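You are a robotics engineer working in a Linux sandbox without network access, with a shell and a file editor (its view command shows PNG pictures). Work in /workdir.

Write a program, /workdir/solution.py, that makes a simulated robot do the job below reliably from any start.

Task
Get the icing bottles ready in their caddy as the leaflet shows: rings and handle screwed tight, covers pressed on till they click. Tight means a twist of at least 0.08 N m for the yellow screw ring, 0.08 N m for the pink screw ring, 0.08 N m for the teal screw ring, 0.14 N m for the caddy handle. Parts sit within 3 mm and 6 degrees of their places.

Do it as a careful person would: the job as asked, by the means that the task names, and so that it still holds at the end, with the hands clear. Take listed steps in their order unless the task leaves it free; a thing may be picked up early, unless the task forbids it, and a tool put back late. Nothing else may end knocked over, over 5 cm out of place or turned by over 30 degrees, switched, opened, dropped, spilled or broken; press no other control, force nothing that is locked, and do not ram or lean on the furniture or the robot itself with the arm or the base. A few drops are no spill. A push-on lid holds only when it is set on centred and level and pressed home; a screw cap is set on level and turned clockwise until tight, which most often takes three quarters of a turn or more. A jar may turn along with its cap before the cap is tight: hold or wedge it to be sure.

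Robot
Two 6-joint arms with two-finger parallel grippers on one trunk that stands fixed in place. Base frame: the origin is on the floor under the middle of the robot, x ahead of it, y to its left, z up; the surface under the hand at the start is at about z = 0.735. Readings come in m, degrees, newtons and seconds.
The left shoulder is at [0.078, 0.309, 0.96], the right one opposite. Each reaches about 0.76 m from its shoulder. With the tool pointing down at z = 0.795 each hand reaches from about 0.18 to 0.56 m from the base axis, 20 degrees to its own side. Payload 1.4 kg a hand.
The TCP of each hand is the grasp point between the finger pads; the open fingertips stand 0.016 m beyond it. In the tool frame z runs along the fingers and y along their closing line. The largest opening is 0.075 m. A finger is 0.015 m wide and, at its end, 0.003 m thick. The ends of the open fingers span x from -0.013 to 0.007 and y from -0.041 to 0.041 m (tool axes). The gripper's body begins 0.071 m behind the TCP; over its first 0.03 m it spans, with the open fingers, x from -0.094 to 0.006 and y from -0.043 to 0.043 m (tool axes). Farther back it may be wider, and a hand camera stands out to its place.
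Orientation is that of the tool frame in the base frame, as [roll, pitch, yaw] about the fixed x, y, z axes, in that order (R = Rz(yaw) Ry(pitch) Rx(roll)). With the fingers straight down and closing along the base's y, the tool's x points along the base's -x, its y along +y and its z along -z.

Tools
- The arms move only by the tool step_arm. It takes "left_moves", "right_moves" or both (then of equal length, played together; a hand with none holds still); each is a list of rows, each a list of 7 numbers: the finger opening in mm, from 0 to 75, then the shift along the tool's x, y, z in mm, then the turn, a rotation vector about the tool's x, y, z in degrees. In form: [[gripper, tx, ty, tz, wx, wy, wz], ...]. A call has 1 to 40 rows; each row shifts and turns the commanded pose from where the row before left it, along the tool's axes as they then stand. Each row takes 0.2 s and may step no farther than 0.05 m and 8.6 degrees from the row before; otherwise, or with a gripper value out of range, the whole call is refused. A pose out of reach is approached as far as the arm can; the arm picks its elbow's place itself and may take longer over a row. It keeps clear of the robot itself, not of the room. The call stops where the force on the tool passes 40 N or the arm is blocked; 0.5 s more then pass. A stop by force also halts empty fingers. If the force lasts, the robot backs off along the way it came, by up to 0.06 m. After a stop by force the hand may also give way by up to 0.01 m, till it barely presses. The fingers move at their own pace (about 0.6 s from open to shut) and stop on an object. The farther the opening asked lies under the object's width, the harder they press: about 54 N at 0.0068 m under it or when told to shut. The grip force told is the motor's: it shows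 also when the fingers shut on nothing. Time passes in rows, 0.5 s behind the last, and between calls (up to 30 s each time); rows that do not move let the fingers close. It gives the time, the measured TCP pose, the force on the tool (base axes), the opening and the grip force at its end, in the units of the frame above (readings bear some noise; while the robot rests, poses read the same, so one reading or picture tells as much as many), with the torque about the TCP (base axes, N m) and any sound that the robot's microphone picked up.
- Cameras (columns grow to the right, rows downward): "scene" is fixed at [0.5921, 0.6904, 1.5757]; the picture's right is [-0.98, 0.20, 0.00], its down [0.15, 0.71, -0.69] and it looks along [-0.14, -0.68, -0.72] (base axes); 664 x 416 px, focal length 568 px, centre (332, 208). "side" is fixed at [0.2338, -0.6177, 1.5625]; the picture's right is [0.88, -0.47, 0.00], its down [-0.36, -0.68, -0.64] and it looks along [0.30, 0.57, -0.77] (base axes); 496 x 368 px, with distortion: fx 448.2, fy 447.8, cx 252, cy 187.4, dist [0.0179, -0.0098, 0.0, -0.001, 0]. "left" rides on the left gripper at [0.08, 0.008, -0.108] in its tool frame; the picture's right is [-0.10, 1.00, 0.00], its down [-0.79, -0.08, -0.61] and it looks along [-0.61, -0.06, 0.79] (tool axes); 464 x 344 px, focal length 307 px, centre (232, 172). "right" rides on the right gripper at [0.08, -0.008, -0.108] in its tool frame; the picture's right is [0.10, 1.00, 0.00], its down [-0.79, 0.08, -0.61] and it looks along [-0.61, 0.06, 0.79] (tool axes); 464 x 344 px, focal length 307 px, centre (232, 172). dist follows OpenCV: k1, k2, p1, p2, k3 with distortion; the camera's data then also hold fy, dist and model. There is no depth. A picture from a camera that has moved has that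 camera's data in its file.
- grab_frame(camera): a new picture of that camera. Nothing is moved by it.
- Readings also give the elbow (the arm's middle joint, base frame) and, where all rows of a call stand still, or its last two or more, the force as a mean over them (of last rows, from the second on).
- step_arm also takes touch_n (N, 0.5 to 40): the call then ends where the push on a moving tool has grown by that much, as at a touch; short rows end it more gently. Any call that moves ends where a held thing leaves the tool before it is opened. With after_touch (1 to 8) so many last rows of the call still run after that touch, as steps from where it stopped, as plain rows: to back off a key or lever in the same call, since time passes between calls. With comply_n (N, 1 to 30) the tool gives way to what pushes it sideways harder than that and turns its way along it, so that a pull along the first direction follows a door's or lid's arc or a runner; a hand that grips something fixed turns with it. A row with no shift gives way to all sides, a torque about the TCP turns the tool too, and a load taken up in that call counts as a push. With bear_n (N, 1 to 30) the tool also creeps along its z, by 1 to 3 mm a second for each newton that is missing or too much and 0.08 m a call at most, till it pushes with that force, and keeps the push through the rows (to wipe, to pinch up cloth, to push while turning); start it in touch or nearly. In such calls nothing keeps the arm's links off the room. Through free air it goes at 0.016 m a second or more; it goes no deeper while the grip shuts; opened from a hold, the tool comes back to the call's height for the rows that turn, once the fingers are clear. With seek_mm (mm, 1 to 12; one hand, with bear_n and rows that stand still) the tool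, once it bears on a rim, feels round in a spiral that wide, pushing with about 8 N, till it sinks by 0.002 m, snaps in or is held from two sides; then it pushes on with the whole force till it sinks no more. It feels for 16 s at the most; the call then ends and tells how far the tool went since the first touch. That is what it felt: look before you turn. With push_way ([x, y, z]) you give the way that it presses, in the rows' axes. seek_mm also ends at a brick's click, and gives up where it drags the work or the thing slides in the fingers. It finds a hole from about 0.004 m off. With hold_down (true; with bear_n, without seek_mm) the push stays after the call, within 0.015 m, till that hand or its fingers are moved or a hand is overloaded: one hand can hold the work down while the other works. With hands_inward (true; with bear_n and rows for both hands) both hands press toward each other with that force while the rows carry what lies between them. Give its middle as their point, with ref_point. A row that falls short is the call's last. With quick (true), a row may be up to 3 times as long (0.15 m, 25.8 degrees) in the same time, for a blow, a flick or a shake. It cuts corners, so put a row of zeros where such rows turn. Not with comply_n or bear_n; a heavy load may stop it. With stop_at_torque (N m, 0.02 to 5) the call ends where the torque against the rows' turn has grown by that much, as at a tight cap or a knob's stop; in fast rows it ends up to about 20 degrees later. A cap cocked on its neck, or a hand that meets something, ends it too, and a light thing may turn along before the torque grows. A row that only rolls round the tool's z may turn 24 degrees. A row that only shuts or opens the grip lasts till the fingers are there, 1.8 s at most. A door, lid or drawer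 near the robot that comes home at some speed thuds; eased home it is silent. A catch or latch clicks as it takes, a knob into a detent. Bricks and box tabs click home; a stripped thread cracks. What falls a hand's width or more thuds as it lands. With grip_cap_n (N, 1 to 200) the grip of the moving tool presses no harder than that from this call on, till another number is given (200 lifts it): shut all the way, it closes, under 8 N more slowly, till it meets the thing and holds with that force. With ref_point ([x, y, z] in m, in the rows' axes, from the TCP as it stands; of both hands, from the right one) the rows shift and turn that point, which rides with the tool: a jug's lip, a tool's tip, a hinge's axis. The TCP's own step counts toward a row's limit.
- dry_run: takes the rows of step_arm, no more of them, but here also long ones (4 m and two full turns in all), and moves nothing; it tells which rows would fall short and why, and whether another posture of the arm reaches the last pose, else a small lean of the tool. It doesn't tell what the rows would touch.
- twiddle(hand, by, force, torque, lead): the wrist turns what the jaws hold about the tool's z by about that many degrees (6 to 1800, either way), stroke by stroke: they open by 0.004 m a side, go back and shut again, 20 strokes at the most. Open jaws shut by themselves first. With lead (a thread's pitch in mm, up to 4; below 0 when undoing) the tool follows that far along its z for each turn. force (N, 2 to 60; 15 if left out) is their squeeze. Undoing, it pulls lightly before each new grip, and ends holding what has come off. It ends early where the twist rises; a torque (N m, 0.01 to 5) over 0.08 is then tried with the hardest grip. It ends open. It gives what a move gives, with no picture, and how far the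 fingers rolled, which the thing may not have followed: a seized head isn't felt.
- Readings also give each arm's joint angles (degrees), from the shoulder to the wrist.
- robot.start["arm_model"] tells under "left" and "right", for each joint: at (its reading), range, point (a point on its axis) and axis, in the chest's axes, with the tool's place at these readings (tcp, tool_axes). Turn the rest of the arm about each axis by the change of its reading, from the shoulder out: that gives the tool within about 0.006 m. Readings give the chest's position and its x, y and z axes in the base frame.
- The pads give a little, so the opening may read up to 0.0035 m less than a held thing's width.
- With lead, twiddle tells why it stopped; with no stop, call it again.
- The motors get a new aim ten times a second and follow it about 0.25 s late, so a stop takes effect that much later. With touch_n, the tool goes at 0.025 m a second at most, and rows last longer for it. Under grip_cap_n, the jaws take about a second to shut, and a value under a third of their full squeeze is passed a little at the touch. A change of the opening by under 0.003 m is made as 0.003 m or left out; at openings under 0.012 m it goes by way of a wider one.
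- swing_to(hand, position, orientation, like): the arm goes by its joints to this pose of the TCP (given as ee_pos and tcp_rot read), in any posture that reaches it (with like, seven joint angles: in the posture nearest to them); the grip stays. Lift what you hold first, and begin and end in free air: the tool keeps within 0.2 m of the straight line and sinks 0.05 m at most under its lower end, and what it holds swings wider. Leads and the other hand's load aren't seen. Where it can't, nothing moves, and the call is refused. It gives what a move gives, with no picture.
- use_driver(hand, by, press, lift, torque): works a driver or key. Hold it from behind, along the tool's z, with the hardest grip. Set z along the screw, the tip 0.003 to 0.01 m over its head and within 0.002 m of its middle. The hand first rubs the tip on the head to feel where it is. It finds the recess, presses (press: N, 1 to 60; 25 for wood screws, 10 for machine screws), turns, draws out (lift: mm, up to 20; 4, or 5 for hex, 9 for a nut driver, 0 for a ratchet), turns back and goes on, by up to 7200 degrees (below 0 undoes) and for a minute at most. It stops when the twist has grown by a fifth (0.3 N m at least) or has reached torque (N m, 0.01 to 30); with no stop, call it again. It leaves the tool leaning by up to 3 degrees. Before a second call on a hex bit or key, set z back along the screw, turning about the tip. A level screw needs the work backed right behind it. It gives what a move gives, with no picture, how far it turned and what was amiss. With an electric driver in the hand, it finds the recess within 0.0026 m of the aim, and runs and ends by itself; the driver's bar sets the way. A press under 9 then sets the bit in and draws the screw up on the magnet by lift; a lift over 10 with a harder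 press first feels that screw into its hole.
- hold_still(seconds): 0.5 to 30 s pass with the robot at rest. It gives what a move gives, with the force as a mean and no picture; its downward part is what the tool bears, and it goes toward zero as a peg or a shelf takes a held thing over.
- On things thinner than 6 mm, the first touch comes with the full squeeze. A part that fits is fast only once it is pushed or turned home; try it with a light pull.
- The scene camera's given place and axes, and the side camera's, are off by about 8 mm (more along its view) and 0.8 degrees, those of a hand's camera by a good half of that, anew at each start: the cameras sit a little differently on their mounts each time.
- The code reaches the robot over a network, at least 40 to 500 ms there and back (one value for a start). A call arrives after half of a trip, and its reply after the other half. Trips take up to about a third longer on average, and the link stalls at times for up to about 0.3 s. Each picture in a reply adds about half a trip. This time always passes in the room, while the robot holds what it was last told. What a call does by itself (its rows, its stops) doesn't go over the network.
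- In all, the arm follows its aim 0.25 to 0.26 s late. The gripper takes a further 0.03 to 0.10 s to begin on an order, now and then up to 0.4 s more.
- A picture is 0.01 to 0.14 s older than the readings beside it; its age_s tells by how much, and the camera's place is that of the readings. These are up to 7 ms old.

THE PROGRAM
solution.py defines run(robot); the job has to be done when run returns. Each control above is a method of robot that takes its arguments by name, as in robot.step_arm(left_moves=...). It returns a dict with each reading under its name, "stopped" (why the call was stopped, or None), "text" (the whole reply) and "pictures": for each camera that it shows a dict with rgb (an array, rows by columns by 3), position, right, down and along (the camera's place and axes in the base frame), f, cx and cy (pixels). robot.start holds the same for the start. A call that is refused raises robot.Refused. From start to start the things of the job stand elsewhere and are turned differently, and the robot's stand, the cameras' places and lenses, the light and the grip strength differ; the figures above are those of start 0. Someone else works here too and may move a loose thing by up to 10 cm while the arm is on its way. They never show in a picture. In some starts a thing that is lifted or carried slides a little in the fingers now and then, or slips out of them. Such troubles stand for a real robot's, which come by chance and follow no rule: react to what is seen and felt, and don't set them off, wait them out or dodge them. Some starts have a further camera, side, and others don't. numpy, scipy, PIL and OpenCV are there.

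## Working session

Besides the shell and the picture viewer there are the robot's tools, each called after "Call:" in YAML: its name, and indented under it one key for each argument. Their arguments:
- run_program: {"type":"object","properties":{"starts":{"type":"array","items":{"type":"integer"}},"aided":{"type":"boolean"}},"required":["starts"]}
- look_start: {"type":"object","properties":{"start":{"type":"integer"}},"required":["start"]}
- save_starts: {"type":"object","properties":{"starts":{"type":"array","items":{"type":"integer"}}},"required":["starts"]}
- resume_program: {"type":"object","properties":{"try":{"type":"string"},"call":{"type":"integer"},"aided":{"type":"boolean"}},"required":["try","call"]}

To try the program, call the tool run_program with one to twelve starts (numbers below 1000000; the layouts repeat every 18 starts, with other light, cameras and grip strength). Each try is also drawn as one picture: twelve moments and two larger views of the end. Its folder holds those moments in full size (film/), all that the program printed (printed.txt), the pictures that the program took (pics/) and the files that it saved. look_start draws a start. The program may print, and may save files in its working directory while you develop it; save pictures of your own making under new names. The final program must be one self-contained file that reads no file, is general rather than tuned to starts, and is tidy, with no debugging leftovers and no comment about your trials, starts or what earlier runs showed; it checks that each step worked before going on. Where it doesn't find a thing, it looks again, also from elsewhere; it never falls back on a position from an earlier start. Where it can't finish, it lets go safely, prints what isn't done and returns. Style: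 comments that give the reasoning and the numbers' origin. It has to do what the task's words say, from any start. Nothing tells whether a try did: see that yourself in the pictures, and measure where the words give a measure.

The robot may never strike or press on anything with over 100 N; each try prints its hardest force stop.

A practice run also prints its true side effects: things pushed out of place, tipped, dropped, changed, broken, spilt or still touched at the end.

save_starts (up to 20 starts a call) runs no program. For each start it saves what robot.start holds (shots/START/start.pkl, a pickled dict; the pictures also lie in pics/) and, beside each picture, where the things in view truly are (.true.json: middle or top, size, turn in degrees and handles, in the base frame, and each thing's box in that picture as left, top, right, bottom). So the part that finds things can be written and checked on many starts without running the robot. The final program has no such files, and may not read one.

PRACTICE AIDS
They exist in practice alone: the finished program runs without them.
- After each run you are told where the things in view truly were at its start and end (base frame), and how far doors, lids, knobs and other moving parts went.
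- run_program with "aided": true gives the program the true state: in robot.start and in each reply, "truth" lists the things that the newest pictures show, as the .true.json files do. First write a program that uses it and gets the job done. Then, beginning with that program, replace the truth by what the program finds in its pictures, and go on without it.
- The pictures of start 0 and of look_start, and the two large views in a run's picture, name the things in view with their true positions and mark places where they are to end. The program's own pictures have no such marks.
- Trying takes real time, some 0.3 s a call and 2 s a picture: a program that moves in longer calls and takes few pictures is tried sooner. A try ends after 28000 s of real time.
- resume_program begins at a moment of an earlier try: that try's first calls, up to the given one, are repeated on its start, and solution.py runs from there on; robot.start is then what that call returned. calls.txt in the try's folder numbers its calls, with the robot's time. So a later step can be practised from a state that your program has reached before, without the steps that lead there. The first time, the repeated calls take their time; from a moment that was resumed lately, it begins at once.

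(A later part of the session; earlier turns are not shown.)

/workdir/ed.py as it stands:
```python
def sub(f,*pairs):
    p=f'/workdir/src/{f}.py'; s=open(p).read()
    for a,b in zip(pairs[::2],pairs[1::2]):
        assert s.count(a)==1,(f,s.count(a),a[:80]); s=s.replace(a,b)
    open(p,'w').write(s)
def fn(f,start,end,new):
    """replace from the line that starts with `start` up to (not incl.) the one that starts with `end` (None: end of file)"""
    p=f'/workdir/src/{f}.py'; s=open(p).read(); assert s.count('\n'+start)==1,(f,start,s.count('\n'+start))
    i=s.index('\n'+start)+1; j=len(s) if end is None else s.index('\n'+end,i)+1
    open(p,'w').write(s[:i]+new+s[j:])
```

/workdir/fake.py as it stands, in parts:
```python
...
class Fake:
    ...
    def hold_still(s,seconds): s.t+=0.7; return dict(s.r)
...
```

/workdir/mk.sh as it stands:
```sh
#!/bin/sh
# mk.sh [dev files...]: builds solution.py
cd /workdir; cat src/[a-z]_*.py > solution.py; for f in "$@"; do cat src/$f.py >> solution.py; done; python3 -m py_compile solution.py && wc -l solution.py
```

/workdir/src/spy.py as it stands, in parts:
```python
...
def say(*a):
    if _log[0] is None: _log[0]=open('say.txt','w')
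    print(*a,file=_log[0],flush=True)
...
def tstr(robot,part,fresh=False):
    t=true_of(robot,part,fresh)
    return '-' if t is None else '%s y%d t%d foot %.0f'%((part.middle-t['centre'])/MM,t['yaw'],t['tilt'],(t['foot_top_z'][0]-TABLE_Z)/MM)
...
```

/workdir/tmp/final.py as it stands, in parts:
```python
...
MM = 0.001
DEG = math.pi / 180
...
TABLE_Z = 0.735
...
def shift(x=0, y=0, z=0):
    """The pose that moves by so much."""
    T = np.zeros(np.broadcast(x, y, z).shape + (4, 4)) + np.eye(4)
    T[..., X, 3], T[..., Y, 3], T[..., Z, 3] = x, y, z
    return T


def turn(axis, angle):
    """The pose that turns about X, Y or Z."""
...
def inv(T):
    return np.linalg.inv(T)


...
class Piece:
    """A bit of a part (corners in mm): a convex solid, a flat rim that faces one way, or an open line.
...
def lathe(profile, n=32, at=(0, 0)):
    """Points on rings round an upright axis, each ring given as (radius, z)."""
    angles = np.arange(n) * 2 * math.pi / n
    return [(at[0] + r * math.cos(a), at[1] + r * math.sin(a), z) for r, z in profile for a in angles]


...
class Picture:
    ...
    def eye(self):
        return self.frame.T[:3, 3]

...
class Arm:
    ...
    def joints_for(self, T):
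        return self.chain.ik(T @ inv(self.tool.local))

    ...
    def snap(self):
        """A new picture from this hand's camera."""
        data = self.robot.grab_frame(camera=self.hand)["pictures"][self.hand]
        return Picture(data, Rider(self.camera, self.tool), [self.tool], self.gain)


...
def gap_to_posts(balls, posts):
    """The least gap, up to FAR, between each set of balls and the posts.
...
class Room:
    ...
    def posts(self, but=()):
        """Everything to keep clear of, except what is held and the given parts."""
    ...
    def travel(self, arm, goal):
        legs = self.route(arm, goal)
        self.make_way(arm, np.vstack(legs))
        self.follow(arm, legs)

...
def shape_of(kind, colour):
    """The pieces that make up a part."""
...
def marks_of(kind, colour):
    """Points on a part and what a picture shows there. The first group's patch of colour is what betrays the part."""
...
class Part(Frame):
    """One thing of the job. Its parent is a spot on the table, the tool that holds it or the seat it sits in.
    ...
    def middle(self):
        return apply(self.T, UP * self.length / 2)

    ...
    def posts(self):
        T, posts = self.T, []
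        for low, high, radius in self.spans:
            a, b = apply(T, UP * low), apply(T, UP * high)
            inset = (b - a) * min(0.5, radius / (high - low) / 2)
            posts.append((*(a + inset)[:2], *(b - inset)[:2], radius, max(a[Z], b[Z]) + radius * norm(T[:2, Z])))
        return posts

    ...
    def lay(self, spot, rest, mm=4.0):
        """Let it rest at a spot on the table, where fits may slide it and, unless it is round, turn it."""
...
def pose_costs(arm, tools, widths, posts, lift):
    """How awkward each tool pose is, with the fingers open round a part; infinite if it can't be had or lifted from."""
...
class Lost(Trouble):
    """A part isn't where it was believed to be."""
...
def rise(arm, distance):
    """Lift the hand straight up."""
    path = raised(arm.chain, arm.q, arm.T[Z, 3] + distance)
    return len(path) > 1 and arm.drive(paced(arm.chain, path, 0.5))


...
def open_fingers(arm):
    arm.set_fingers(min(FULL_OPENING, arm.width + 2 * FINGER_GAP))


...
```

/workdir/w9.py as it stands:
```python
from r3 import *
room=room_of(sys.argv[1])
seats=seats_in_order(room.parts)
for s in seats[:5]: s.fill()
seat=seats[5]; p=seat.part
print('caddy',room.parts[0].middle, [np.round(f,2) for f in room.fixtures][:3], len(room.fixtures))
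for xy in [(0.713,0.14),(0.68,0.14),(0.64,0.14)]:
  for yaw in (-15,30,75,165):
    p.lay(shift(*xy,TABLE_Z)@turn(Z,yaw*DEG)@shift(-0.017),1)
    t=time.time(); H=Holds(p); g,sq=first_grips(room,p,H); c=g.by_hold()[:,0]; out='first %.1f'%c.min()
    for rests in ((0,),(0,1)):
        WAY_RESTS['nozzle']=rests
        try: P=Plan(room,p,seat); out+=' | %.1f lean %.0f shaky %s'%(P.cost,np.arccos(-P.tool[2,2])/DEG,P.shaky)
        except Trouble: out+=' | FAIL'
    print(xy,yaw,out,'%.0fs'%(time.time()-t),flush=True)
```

View /workdir/tmp/m.png

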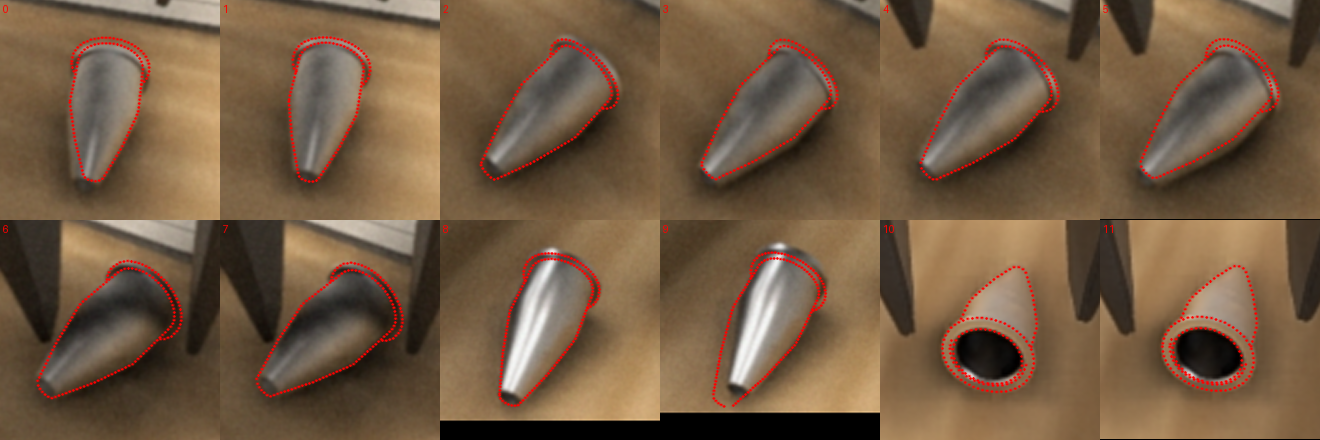

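```bash
cd /workdir && python3 - <<'E'
import ed
ed.sub('e_parts', '''        self.rest, self.marks = rest, marks_of(self.kind, self.colour, rest)
''', '''        self.rest = rest
''')
ed.sub('e_parts', 'def marks_of(kind, colour, rest=0):', 'def marks_of(kind, colour, rest):')
ed.sub('e_parts', '''def shape_of(kind, colour):
    """The pieces that make up a part."""''', '''def shape_of(kind, colour, rest):
    """The pieces that make up a part."""''')
ed.sub('e_parts', '''        return [Piece(lathe([(10.85, 0), (10.85, 0.8)], 24), "any"),
                Piece(lathe([(9.1, 0.3), (9, 14), (5.95, 24.5), (2.4, 33.7)], 24), "any"),
''', '''        # Standing, the steel mirrors the table but for its rim. Lying, it mirrors the grey ceiling all along.
        look = "grey" if rest else "any"
        return [Piece(lathe([(10.85, 0), (10.85, 0.8)], 24), look),
                Piece(lathe([(9.1, 0.3), (9, 14), (5.95, 24.5), (2.4, 33.7)], 24), look),
''')
ed.sub('e_parts', '''    if kind == "nozzle" and rest:
        # Standing, it mirrors the table but for its rim. Lying, it mirrors the ceiling all along and hides the hole in its tip.
        marks = [("grey", lathe([(7.5, 6), (7.5, 14), (4.5, 23), (1.5, 30)], 6))]
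''', '')
ed.sub('e_parts', '''        "nozzle": [("grey", lathe([(10, 0.8)], 10)), ("spot", [(0, 0, 33.5)])],
''', '''        "nozzle": ([("grey", lathe([(7.5, 6), (7.5, 14), (4.5, 23), (1.5, 30)], 6))] if rest
                   else [("grey", lathe([(10, 0.8)], 10)), ("spot", [(0, 0, 33.5)])]),
''')
ed.sub('e_parts', '''    rest is the number of its rest while it is on the table. fresh tells that it has only just been found.
    """

    def __init__(self, kind, colour=None):
        super().__init__(np.eye(4), None, shape_of(kind, colour))
        self.kind, self.colour, self.marks = kind, colour, marks_of(kind, colour)
''', '''    rest is the number of its rest while it is on the table. fresh tells that it has only just been found.
    It is made to look as it does from afar in the rest seen_in.
    """

    def __init__(self, kind, colour=None, seen_in=0):
        super().__init__(np.eye(4), None, shape_of(kind, colour, seen_in))
        self.kind, self.colour, self.marks = kind, colour, marks_of(kind, colour, seen_in)
''')
ed.sub('e_parts', '''# The ways each kind can rest on the table, the usual one first, with the turn about the vertical after which it looks the same.
''', '''# The ways each kind can rest on the table, the usual one first, with the turn about the vertical after which it looks the same.
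# They follow from the shapes: a fallen nozzle, for one, lies on the flank of its cone with its rim in the air.
''')
ed.sub('f_find', 'probe = Part(kind, colour).lay(np.eye(4), rest)', 'probe = Part(kind, colour, rest)')
ed.sub('f_find', 'part = Part(kind, colour).lay(spot, rest)', 'part = Part(kind, colour, rest).lay(spot, rest)')
ed.sub('i_work', "gap_to_posts(np.r_[find.middle[:2], TABLE_Z, 0][None], known) > 0]", "gap_to_posts(np.r_[find.middle[:2], TABLE_Z, 0][None], known) > 3 * MM]")
E
cat > src/exp14.py <<'E'
_START=int(_os.getcwd().split('start')[-1]) if 'start' in _os.getcwd() else 1
_rng=np.random.default_rng(_START); _once=[]
_sio=seats_in_order
def seats_in_order(parts):
    s=_sio(parts)
    return [s[0],s[3]]
_recover=recover
def recover(room,seats,trouble):
    if room.arms[0].robot.last['time_s']>900: raise RuntimeError('exp time out')
    _recover(room,seats,trouble)
_insert=insert
def insert(room,seat,plan):
    if seat.part.kind=='nozzle' and not _once:
        n=seat.part; arm=plan.arm; best=None; _once.append(1); c=room.parts[0]
        for k in range(8000):
            a=(_rng.random()*2-1)*1.0; r=0.3+0.3*_rng.random() if _START%2 or k>4000 else 0.54+0.06*_rng.random()
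            p=np.array([0.078+r*np.cos(a),-0.309*arm.side+r*np.sin(a),TABLE_Z+0.035])
            if p[0]>0.66 or p[0]<0.28 or abs(p[1])>0.36 or gap_to_posts(np.array([[p[0],p[1],TABLE_Z,0.0]]),room.posts())<0.045: continue
            T=shift(*p)@turn(Z,_rng.random()*2*np.pi)@turn(Y,(50+40*_rng.random())*DEG)@turn(Z,_rng.random()*2*np.pi)@inv(arm.in_hand)
            if pose_costs(arm,T[None],np.array([0.018]),room.posts(),0.02)[0]<12: best=T; break
        room.travel(arm,arm.joints_for(best)); open_fingers(arm); arm.robot.hold_still(seconds=1); rise(arm,0.1); arm.snap()
        say('  DISPLACED',tstr(arm.robot,n,True)); n.parent.local=shift(0,0,0.1)@n.parent.local if 0 else n.parent.local
        arm.load=None; n.lay(shift(*p[:2],TABLE_Z),0)
        raise Lost(n)
    _insert(room,seat,plan)
E
python3 final.py tmp/sol.py; (python3 n3.py 0 > tmp/n0.txt 2>&1 &  timeout 250 python3 w9.py 302 > tmp/n1.txt 2>&1; wait); cat tmp/n0.txt tmp/n1.txt | cut -c1-150; ./mk.sh spy exp14 go
```

```text
unused ['_']
undefined []
2576 lines; longest [(126, 1982), (126, 2148), (127, 1168), (127, 1294), (127, 1320), (127, 2003), (128, 1150), (128, 1358), (128, 1382), (128, 1898), (128, 2110), (128, 2366)]
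582 4 TRUE ['0.52 r1 err 1.6 az -165'] FALSE ['0.25 r1 z773 gap 21', '0.00 r0 z752 gap 50', '0.00 r0 z752 gap 50', '0.00 r1 z743 gap 50'] 2s
582 8 TRUE ['0.49 r1 err 0.6 az -167', '0.12 r0 err 19.5 az 0'] FALSE ['0.23 r1 z773 gap 21', '0.19 r1 z773 gap 24', '0.12 r0 z752 gap 17', '0.06 r1 z
582 22 TRUE ['0.49 r1 err 0.6 az -168', '0.11 r0 err 19.9 az 0'] FALSE ['0.24 r1 z743 gap 26', '0.23 r1 z743 gap 50', '0.20 r1 z773 gap 50', '0.19 r1 
583 4 TRUE ['0.39 r1 err 1.3 az -91'] FALSE ['0.19 r1 z773 gap 29', '0.16 r0 z782 gap 50', '0.16 r0 z782 gap 15', '0.09 r0 z752 gap 50'] 5s
583 8 TRUE ['0.34 r1 err 1.7 az -88'] FALSE ['0.21 r1 z773 gap 50', '0.18 r0 z752 gap 50', '0.18 r0 z782 gap 50', '0.14 r1 z773 gap 13'] 8s
583 22 TRUE ['0.46 r1 err 0.7 az -90'] FALSE ['0.26 r0 z782 gap 50', '0.25 r1 z773 gap 50', '0.19 r1 z743 gap 19', '0.18 r1 z773 gap 50'] 26s
587 4 TRUE ['0.37 r1 err 1.3 az -39'] FALSE ['0.09 r1 z743 gap 12', '0.08 r0 z752 gap 18', '0.07 r0 z752 gap 25', '0.06 r1 z743 gap 4'] 2s
587 8 TRUE ['0.44 r1 err 1.5 az -39'] FALSE ['0.33 r1 z773 gap 29', '0.10 r1 z743 gap 11', '0.09 r0 z752 gap 19', '0.08 r1 z743 gap 13'] 5s
587 22 TRUE ['0.36 r1 err 1.1 az -40'] FALSE ['0.30 r1 z773 gap 50', '0.25 r1 z773 gap 50', '0.21 r1 z773 gap 50', '0.20 r1 z773 gap 31'] 20s
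caddy [0.5 0.1 0.8] [array([ 0.5, -0.4,  0.6, -0.4,  0.0,  0.8]), array([ 0.5, -0.3,  0.5, -0.3,  0.0,  0.8]), array([ 0.6, -0.6,  0.5, -0.5,  0.1,  0
(0.713, 0.14) -15 first 4.0 | FAIL | 16.7 lean 42 shaky False 11s
(0.713, 0.14) 30 first 5.3 | FAIL | 17.9 lean 41 shaky False 12s
(0.713, 0.14) 75 first 6.1 | FAIL | 19.6 lean 53 shaky False 12s
(0.713, 0.14) 165 first 3.6 | FAIL | 16.1 lean 46 shaky False 11s
(0.68, 0.14) -15 first 3.6 | FAIL | 16.1 lean 39 shaky False 11s
(0.68, 0.14) 30 first 4.5 | FAIL | 17.1 lean 41 shaky False 12s
(0.68, 0.14) 75 first 4.1 | FAIL | 16.5 lean 39 shaky False 13s
(0.68, 0.14) 165 first 6.2 | FAIL | 18.9 lean 43 shaky False 11s
(0.64, 0.14) -15 first 2.7 | FAIL | 14.0 lean 26 shaky False 11s
(0.64, 0.14) 30 first 6.0 | FAIL | 18.1 lean 25 shaky False 13s
(0.64, 0.14) 75 first 2.8 | FAIL | 14.8 lean 19 shaky False 12s
(0.64, 0.14) 165 first 2.1 | FAIL | 13.5 lean 34 shaky False 12s
2701 solution.py
```

Call:
run_program:
  starts: [588,589,590,591,592,593]
  aided: true

```text
start 588: the program ran to its end; ended at 926 s after 409 calls; force stops 0; side effects: none; picture: runs/034_start588/film.png
truly, at the start (base frame, m): bottle caddy middle [0.332, 0.055, 0.756], turned 63.0 degrees; yellow icing bottle middle [0.5, 0.26, 0.786], turned 151.0 degrees; piping nozzle middle [0.429, -0.252, 0.752], turned 38.0 degrees; pink icing bottle middle [0.522, 0.072, 0.786], turned 168.0 degrees; piping nozzle middle [0.531, -0.158, 0.752], turned 162.0 degrees; teal icing bottle middle [0.627, 0.027, 0.786], turned 156.0 degrees; piping nozzle middle [0.317, -0.284, 0.752], turned -115.0 degrees; nozzle brush middle [0.341, 0.245, 0.796], turned -90.0 degrees; yellow screw ring middle [0.308, -0.379, 0.743], turned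 -177.0 degrees; nozzle cover middle [0.42, -0.339, 0.746], turned 176.0 degrees; pink screw ring middle [0.275, -0.176, 0.743], turned -139.0 degrees; nozzle cover middle [0.481, -0.3, 0.746], turned 39.0 degrees; teal screw ring middle [0.585, -0.127, 0.743], turned -24.0 degrees; nozzle cover middle [0.54, -0.04, 0.746], turned -110.0 degrees; caddy handle middle [0.381, 0.293, 0.747], turned 155.0 degrees; white guide ring middle [0.335, -0.47, 0.743], turned -90.0 degrees
truly, at the end (base frame, m): bottle caddy middle [0.332, 0.055, 0.756], turned 63.0 degrees; yellow icing bottle middle [0.5, 0.26, 0.786], turned 151.0 degrees; piping nozzle middle [0.429, -0.252, 0.752], turned 38.0 degrees; pink icing bottle middle [0.522, 0.072, 0.786], turned 168.0 degrees; piping nozzle middle [0.531, -0.158, 0.752], turned 162.0 degrees; teal icing bottle middle [0.375, 0.084, 0.794], turned 153.0 degrees; piping nozzle middle [0.461, -0.1, 0.743], turned 105.0 degrees; nozzle brush middle [0.341, 0.245, 0.796], turned -90.0 degrees; yellow screw ring middle [0.308, -0.379, 0.743], turned -177.0 degrees; nozzle cover middle [0.42, -0.339, 0.746], turned 176.0 degrees; pink screw ring middle [0.275, -0.176, 0.743], turned -139.0 degrees; nozzle cover middle [0.481, -0.3, 0.746], turned 39.0 degrees; teal screw ring middle [0.585, -0.127, 0.743], turned -24.0 degrees; nozzle cover middle [0.54, -0.04, 0.746], turned -110.0 degrees; caddy handle middle [0.381, 0.293, 0.747], turned 155.0 degrees; white guide ring middle [0.335, -0.47, 0.743], turned -90.0 degrees
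Trying again, as the teal bottle is not where it was.
Trying again, as the nozzle is not where it was.
Trying again, as the fingers did not get round the nozzle.
Trying again, as the nozzle is not where it was.
Trying again, as the fingers did not get round the nozzle.
Trying again, as the fingers did not get round the nozzle.
Trying again, as the nozzle is not where it was.
Trying again, as the nozzle is not where it was.
Trying again, as the nozzle is not where it was.
Trying again, as the nozzle is not where it was.
Not done: nozzle; exp time out.

start 589: the program ran to its end; ended at 942 s after 442 calls; force stops 0; side effects: none; picture: runs/034_start589/film.png
truly, at the start (base frame, m): bottle caddy middle [0.493, 0.149, 0.756], turned -85.0 degrees; yellow icing bottle middle [0.356, 0.293, 0.786], turned 11.0 degrees; piping nozzle middle [0.328, 0.094, 0.752], turned 116.0 degrees; pink icing bottle middle [0.319, 0.193, 0.786], turned 111.0 degrees; piping nozzle middle [0.359, -0.011, 0.752], turned 169.0 degrees; teal icing bottle middle [0.322, 0.45, 0.786], turned -26.0 degrees; piping nozzle middle [0.636, 0.194, 0.752], turned 47.0 degrees; nozzle brush middle [0.391, 0.395, 0.796], turned -90.0 degrees; yellow screw ring middle [0.51, -0.247, 0.743], turned 89.0 degrees; nozzle cover middle [0.46, -0.051, 0.746], turned -99.0 degrees; pink screw ring middle [0.527, -0.15, 0.743], turned -3.0 degrees; nozzle cover middle [0.46, -0.101, 0.746], turned 147.0 degrees; teal screw ring middle [0.606, -0.115, 0.743], turned 8.0 degrees; nozzle cover middle [0.365, -0.175, 0.746], turned -14.0 degrees; caddy handle middle [0.65, 0.315, 0.747], turned 7.0 degrees; white guide ring middle [0.385, -0.32, 0.743], turned -90.0 degrees
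truly, at the end (base frame, m): bottle caddy middle [0.493, 0.149, 0.756], turned -85.0 degrees; yellow icing bottle middle [0.356, 0.293, 0.786], turned 11.0 degrees; piping nozzle middle [0.433, -0.073, 0.743], turned 106.0 degrees; pink icing bottle middle [0.545, 0.153, 0.794], turned -175.0 degrees; piping nozzle middle [0.359, -0.011, 0.752], turned 169.0 degrees; teal icing bottle middle [0.322, 0.45, 0.786], turned -26.0 degrees; piping nozzle middle [0.636, 0.194, 0.752], turned 47.0 degrees; nozzle brush middle [0.391, 0.395, 0.796], turned -90.0 degrees; yellow screw ring middle [0.51, -0.247, 0.743], turned 89.0 degrees; nozzle cover middle [0.46, -0.051, 0.746], turned -99.0 degrees; pink screw ring middle [0.527, -0.15, 0.743], turned -3.0 degrees; nozzle cover middle [0.46, -0.101, 0.746], turned 147.0 degrees; teal screw ring middle [0.606, -0.115, 0.743], turned 8.0 degrees; nozzle cover middle [0.365, -0.175, 0.746], turned -14.0 degrees; caddy handle middle [0.65, 0.315, 0.747], turned 7.0 degrees; white guide ring middle [0.385, -0.32, 0.743], turned -90.0 degrees
Trying again, as the nozzle is not where it was.
Trying again, as the nozzle is not where it was.
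Trying again, as the nozzle is not where it was.
Trying again, as the nozzle is not where it was.
Trying again, as the nozzle is not where it was.
Trying again, as the nozzle is not where it was.
Not done: nozzle; exp time out.

start 590: the program ran to its end; ended at 1012 s after 387 calls; force stops 0; side effects: none; picture: runs/034_start590/film.png
truly, at the start (base frame, m): bottle caddy middle [0.489, 0.088, 0.756], turned -94.0 degrees; yellow icing bottle middle [0.395, 0.232, 0.786], turned -71.0 degrees; piping nozzle middle [0.44, 0.34, 0.752], turned 3.0 degrees; pink icing bottle middle [0.611, 0.275, 0.786], turned -30.0 degrees; piping nozzle middle [0.698, 0.167, 0.752], turned 93.0 degrees; teal icing bottle middle [0.423, 0.462, 0.786], turned -63.0 degrees; piping nozzle middle [0.515, 0.342, 0.752], turned -100.0 degrees; nozzle brush middle [0.391, 0.395, 0.796], turned -90.0 degrees; yellow screw ring middle [0.587, -0.055, 0.743], turned 96.0 degrees; nozzle cover middle [0.309, 0.132, 0.746], turned -161.0 degrees; pink screw ring middle [0.471, -0.163, 0.743], turned 149.0 degrees; nozzle cover middle [0.671, -0.145, 0.746], turned -164.0 degrees; teal screw ring middle [0.415, -0.239, 0.743], turned -4.0 degrees; nozzle cover middle [0.413, -0.046, 0.746], turned 145.0 degrees; caddy handle middle [0.309, 0.26, 0.747], turned 72.0 degrees; white guide ring middle [0.385, -0.32, 0.743], turned -90.0 degrees
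truly, at the end (base frame, m): bottle caddy middle [0.489, 0.088, 0.756], turned -94.0 degrees; yellow icing bottle middle [0.395, 0.232, 0.786], turned -71.0 degrees; piping nozzle middle [0.44, 0.34, 0.752], turned 3.0 degrees; pink icing bottle middle [0.541, 0.085, 0.794], turned -4.0 degrees; piping nozzle middle [0.702, 0.156, 0.752], turned 87.0 degrees; teal icing bottle middle [0.423, 0.462, 0.786], turned -63.0 degrees; piping nozzle middle [0.317, -0.267, 0.743], turned -175.0 degrees; nozzle brush middle [0.391, 0.395, 0.796], turned -90.0 degrees; yellow screw ring middle [0.587, -0.055, 0.743], turned 96.0 degrees; nozzle cover middle [0.309, 0.132, 0.746], turned -161.0 degrees; pink screw ring middle [0.471, -0.163, 0.743], turned 149.0 degrees; nozzle cover middle [0.671, -0.145, 0.746], turned -164.0 degrees; teal screw ring middle [0.415, -0.239, 0.743], turned -4.0 degrees; nozzle cover middle [0.413, -0.046, 0.746], turned 145.0 degrees; caddy handle middle [0.309, 0.26, 0.747], turned 72.0 degrees; white guide ring middle [0.385, -0.32, 0.743], turned -90.0 degrees
Trying again, as the nozzle is not where it was.
Trying again, as the fingers did not get round the nozzle.
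Trying again, as the fingers did not get round the nozzle.
Trying again, as the nozzle is not where it was.
Trying again, as the nozzle is not where it was.
Trying again, as the nozzle is not where it was.
Not done: nozzle; exp time out.

start 591: the program ran to its end; ended at 921 s after 404 calls; force stops 0; side effects: none; picture: runs/034_start591/film.png
truly, at the start (base frame, m): bottle caddy middle [0.49, -0.065, 0.756], turned -90.0 degrees; yellow icing bottle middle [0.51, 0.231, 0.786], turned 29.0 degrees; piping nozzle middle [0.434, -0.282, 0.752], turned 115.0 degrees; pink icing bottle middle [0.67, 0.104, 0.786], turned -40.0 degrees; piping nozzle middle [0.495, -0.411, 0.752], turned 42.0 degrees; teal icing bottle middle [0.587, -0.275, 0.786], turned -176.0 degrees; piping nozzle middle [0.33, -0.184, 0.752], turned -121.0 degrees; nozzle brush middle [0.391, 0.195, 0.796], turned -90.0 degrees; yellow screw ring middle [0.63, -0.015, 0.743], turned 123.0 degrees; nozzle cover middle [0.427, -0.356, 0.746], turned -93.0 degrees; pink screw ring middle [0.587, -0.4, 0.743], turned -103.0 degrees; nozzle cover middle [0.339, -0.288, 0.746], turned -167.0 degrees; teal screw ring middle [0.42, -0.2, 0.743], turned 137.0 degrees; nozzle cover middle [0.642, -0.091, 0.746], turned 160.0 degrees; caddy handle middle [0.298, -0.011, 0.742], turned 112.0 degrees; white guide ring middle [0.385, -0.52, 0.743], turned -90.0 degrees
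truly, at the end (base frame, m): bottle caddy middle [0.49, -0.065, 0.756], turned -90.0 degrees; yellow icing bottle middle [0.51, 0.231, 0.786], turned 29.0 degrees; piping nozzle middle [0.434, -0.282, 0.752], turned 115.0 degrees; pink icing bottle middle [0.542, -0.065, 0.794], turned -89.0 degrees; piping nozzle middle [0.495, -0.411, 0.752], turned 42.0 degrees; teal icing bottle middle [0.587, -0.275, 0.786], turned -176.0 degrees; piping nozzle middle [0.33, -0.093, 0.743], turned 19.0 degrees; nozzle brush middle [0.391, 0.195, 0.796], turned -90.0 degrees; yellow screw ring middle [0.63, -0.015, 0.743], turned 123.0 degrees; nozzle cover middle [0.427, -0.356, 0.746], turned -93.0 degrees; pink screw ring middle [0.587, -0.4, 0.743], turned -103.0 degrees; nozzle cover middle [0.339, -0.288, 0.746], turned -167.0 degrees; teal screw ring middle [0.42, -0.2, 0.743], turned 137.0 degrees; nozzle cover middle [0.642, -0.091, 0.746], turned 160.0 degrees; caddy handle middle [0.298, -0.011, 0.742], turned 112.0 degrees; white guide ring middle [0.385, -0.52, 0.743], turned -90.0 degrees
Trying again, as the nozzle is not where it was.
Trying again, as the fingers did not get round the nozzle.
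Trying again, as the fingers did not get round the nozzle.
Trying again, as the fingers did not get round the nozzle.
Trying again, as the fingers did not get round the nozzle.
Trying again, as the nozzle is not where it was.
Trying again, as the nozzle is not where it was.
Trying again, as the fingers did not get round the nozzle.
Trying again, as the fingers did not get round the nozzle.
Not done: nozzle; exp time out.

start 592: the program ran to its end; ended at 618 s after 270 calls; force stops 0; side effects: none; picture: runs/034_start592/film.png
truly, at the start (base frame, m): bottle caddy middle [0.531, 0.039, 0.756], turned -89.0 degrees; yellow icing bottle middle [0.547, 0.326, 0.786], turned -106.0 degrees; piping nozzle middle [0.486, 0.184, 0.752], turned 165.0 degrees; pink icing bottle middle [0.43, 0.236, 0.786], turned -104.0 degrees; piping nozzle middle [0.672, -0.16, 0.752], turned -109.0 degrees; teal icing bottle middle [0.379, -0.042, 0.786], turned -58.0 degrees; piping nozzle middle [0.693, 0.088, 0.752], turned -73.0 degrees; nozzle brush middle [0.441, 0.295, 0.796], turned -90.0 degrees; yellow screw ring middle [0.406, -0.19, 0.743], turned 159.0 degrees; nozzle cover middle [0.552, -0.347, 0.746], turned 117.0 degrees; pink screw ring middle [0.566, -0.169, 0.743], turned 172.0 degrees; nozzle cover middle [0.401, -0.358, 0.746], turned 173.0 degrees; teal screw ring middle [0.392, -0.119, 0.743], turned 138.0 degrees; nozzle cover middle [0.512, -0.19, 0.746], turned -171.0 degrees; caddy handle middle [0.653, 0.276, 0.747], turned -51.0 degrees; white guide ring middle [0.435, -0.42, 0.743], turned -90.0 degrees
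truly, at the end (base frame, m): bottle caddy middle [0.531, 0.039, 0.756], turned -89.0 degrees; yellow icing bottle middle [0.547, 0.326, 0.786], turned -106.0 degrees; piping nozzle middle [0.582, 0.04, 0.854], turned 152.0 degrees; pink icing bottle middle [0.582, 0.041, 0.794], turned -179.0 degrees; piping nozzle middle [0.672, -0.16, 0.752], turned -109.0 degrees; teal icing bottle middle [0.379, -0.042, 0.786], turned -58.0 degrees; piping nozzle middle [0.693, 0.088, 0.752], turned -73.0 degrees; nozzle brush middle [0.441, 0.295, 0.796], turned -90.0 degrees; yellow screw ring middle [0.406, -0.19, 0.743], turned 159.0 degrees; nozzle cover middle [0.552, -0.347, 0.746], turned 117.0 degrees; pink screw ring middle [0.566, -0.169, 0.743], turned 172.0 degrees; nozzle cover middle [0.401, -0.358, 0.746], turned 173.0 degrees; teal screw ring middle [0.392, -0.119, 0.743], turned 138.0 degrees; nozzle cover middle [0.512, -0.19, 0.746], turned -171.0 degrees; caddy handle middle [0.653, 0.276, 0.747], turned -51.0 degrees; white guide ring middle [0.435, -0.42, 0.743], turned -90.0 degrees
Trying again, as the nozzle is not where it was.
Done: every part is in its place, screwed tight or clicked on.

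start 593: the program ran to its end; ended at 922 s after 420 calls; force stops 0; side effects: none; picture: runs/034_start593/film.png
truly, at the start (base frame, m): bottle caddy middle [0.507, -0.068, 0.756], turned -93.0 degrees; yellow icing bottle middle [0.695, 0.172, 0.786], turned -143.0 degrees; piping nozzle middle [0.384, -0.285, 0.752], turned -82.0 degrees; pink icing bottle middle [0.486, 0.077, 0.786], turned -83.0 degrees; piping nozzle middle [0.516, -0.31, 0.752], turned 55.0 degrees; teal icing bottle middle [0.29, -0.082, 0.786], turned 35.0 degrees; piping nozzle middle [0.386, -0.412, 0.752], turned 16.0 degrees; nozzle brush middle [0.341, 0.195, 0.796], turned -90.0 degrees; yellow screw ring middle [0.273, 0.009, 0.743], turned -168.0 degrees; nozzle cover middle [0.462, -0.208, 0.746], turned -115.0 degrees; pink screw ring middle [0.491, -0.439, 0.743], turned 73.0 degrees; nozzle cover middle [0.564, -0.223, 0.746], turned 156.0 degrees; teal screw ring middle [0.352, -0.206, 0.743], turned 167.0 degrees; nozzle cover middle [0.317, -0.378, 0.746], turned -169.0 degrees; caddy handle middle [0.524, 0.209, 0.747], turned 6.0 degrees; white guide ring middle [0.335, -0.52, 0.743], turned -90.0 degrees
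truly, at the end (base frame, m): bottle caddy middle [0.507, -0.068, 0.756], turned -93.0 degrees; yellow icing bottle middle [0.695, 0.172, 0.786], turned -143.0 degrees; piping nozzle middle [0.384, -0.285, 0.752], turned -82.0 degrees; pink icing bottle middle [0.56, -0.07, 0.794], turned -93.0 degrees; piping nozzle middle [0.516, -0.31, 0.752], turned 55.0 degrees; teal icing bottle middle [0.29, -0.082, 0.786], turned 35.0 degrees; piping nozzle middle [0.614, -0.265, 0.743], turned -160.0 degrees; nozzle brush middle [0.341, 0.195, 0.796], turned -90.0 degrees; yellow screw ring middle [0.273, 0.009, 0.743], turned -168.0 degrees; nozzle cover middle [0.462, -0.208, 0.746], turned -115.0 degrees; pink screw ring middle [0.491, -0.439, 0.743], turned 73.0 degrees; nozzle cover middle [0.564, -0.223, 0.746], turned 156.0 degrees; teal screw ring middle [0.352, -0.206, 0.743], turned 167.0 degrees; nozzle cover middle [0.317, -0.378, 0.746], turned -169.0 degrees; caddy handle middle [0.524, 0.209, 0.747], turned 6.0 degrees; white guide ring middle [0.335, -0.52, 0.743], turned -90.0 degrees
Trying again, as the nozzle is not where it was.
Trying again, as the nozzle is not where it was.
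Trying again, as the nozzle is not where it was.
Trying again, as the nozzle is not where it was.
Trying again, as the nozzle is not where it was.
Not done: nozzle; exp time out.
```

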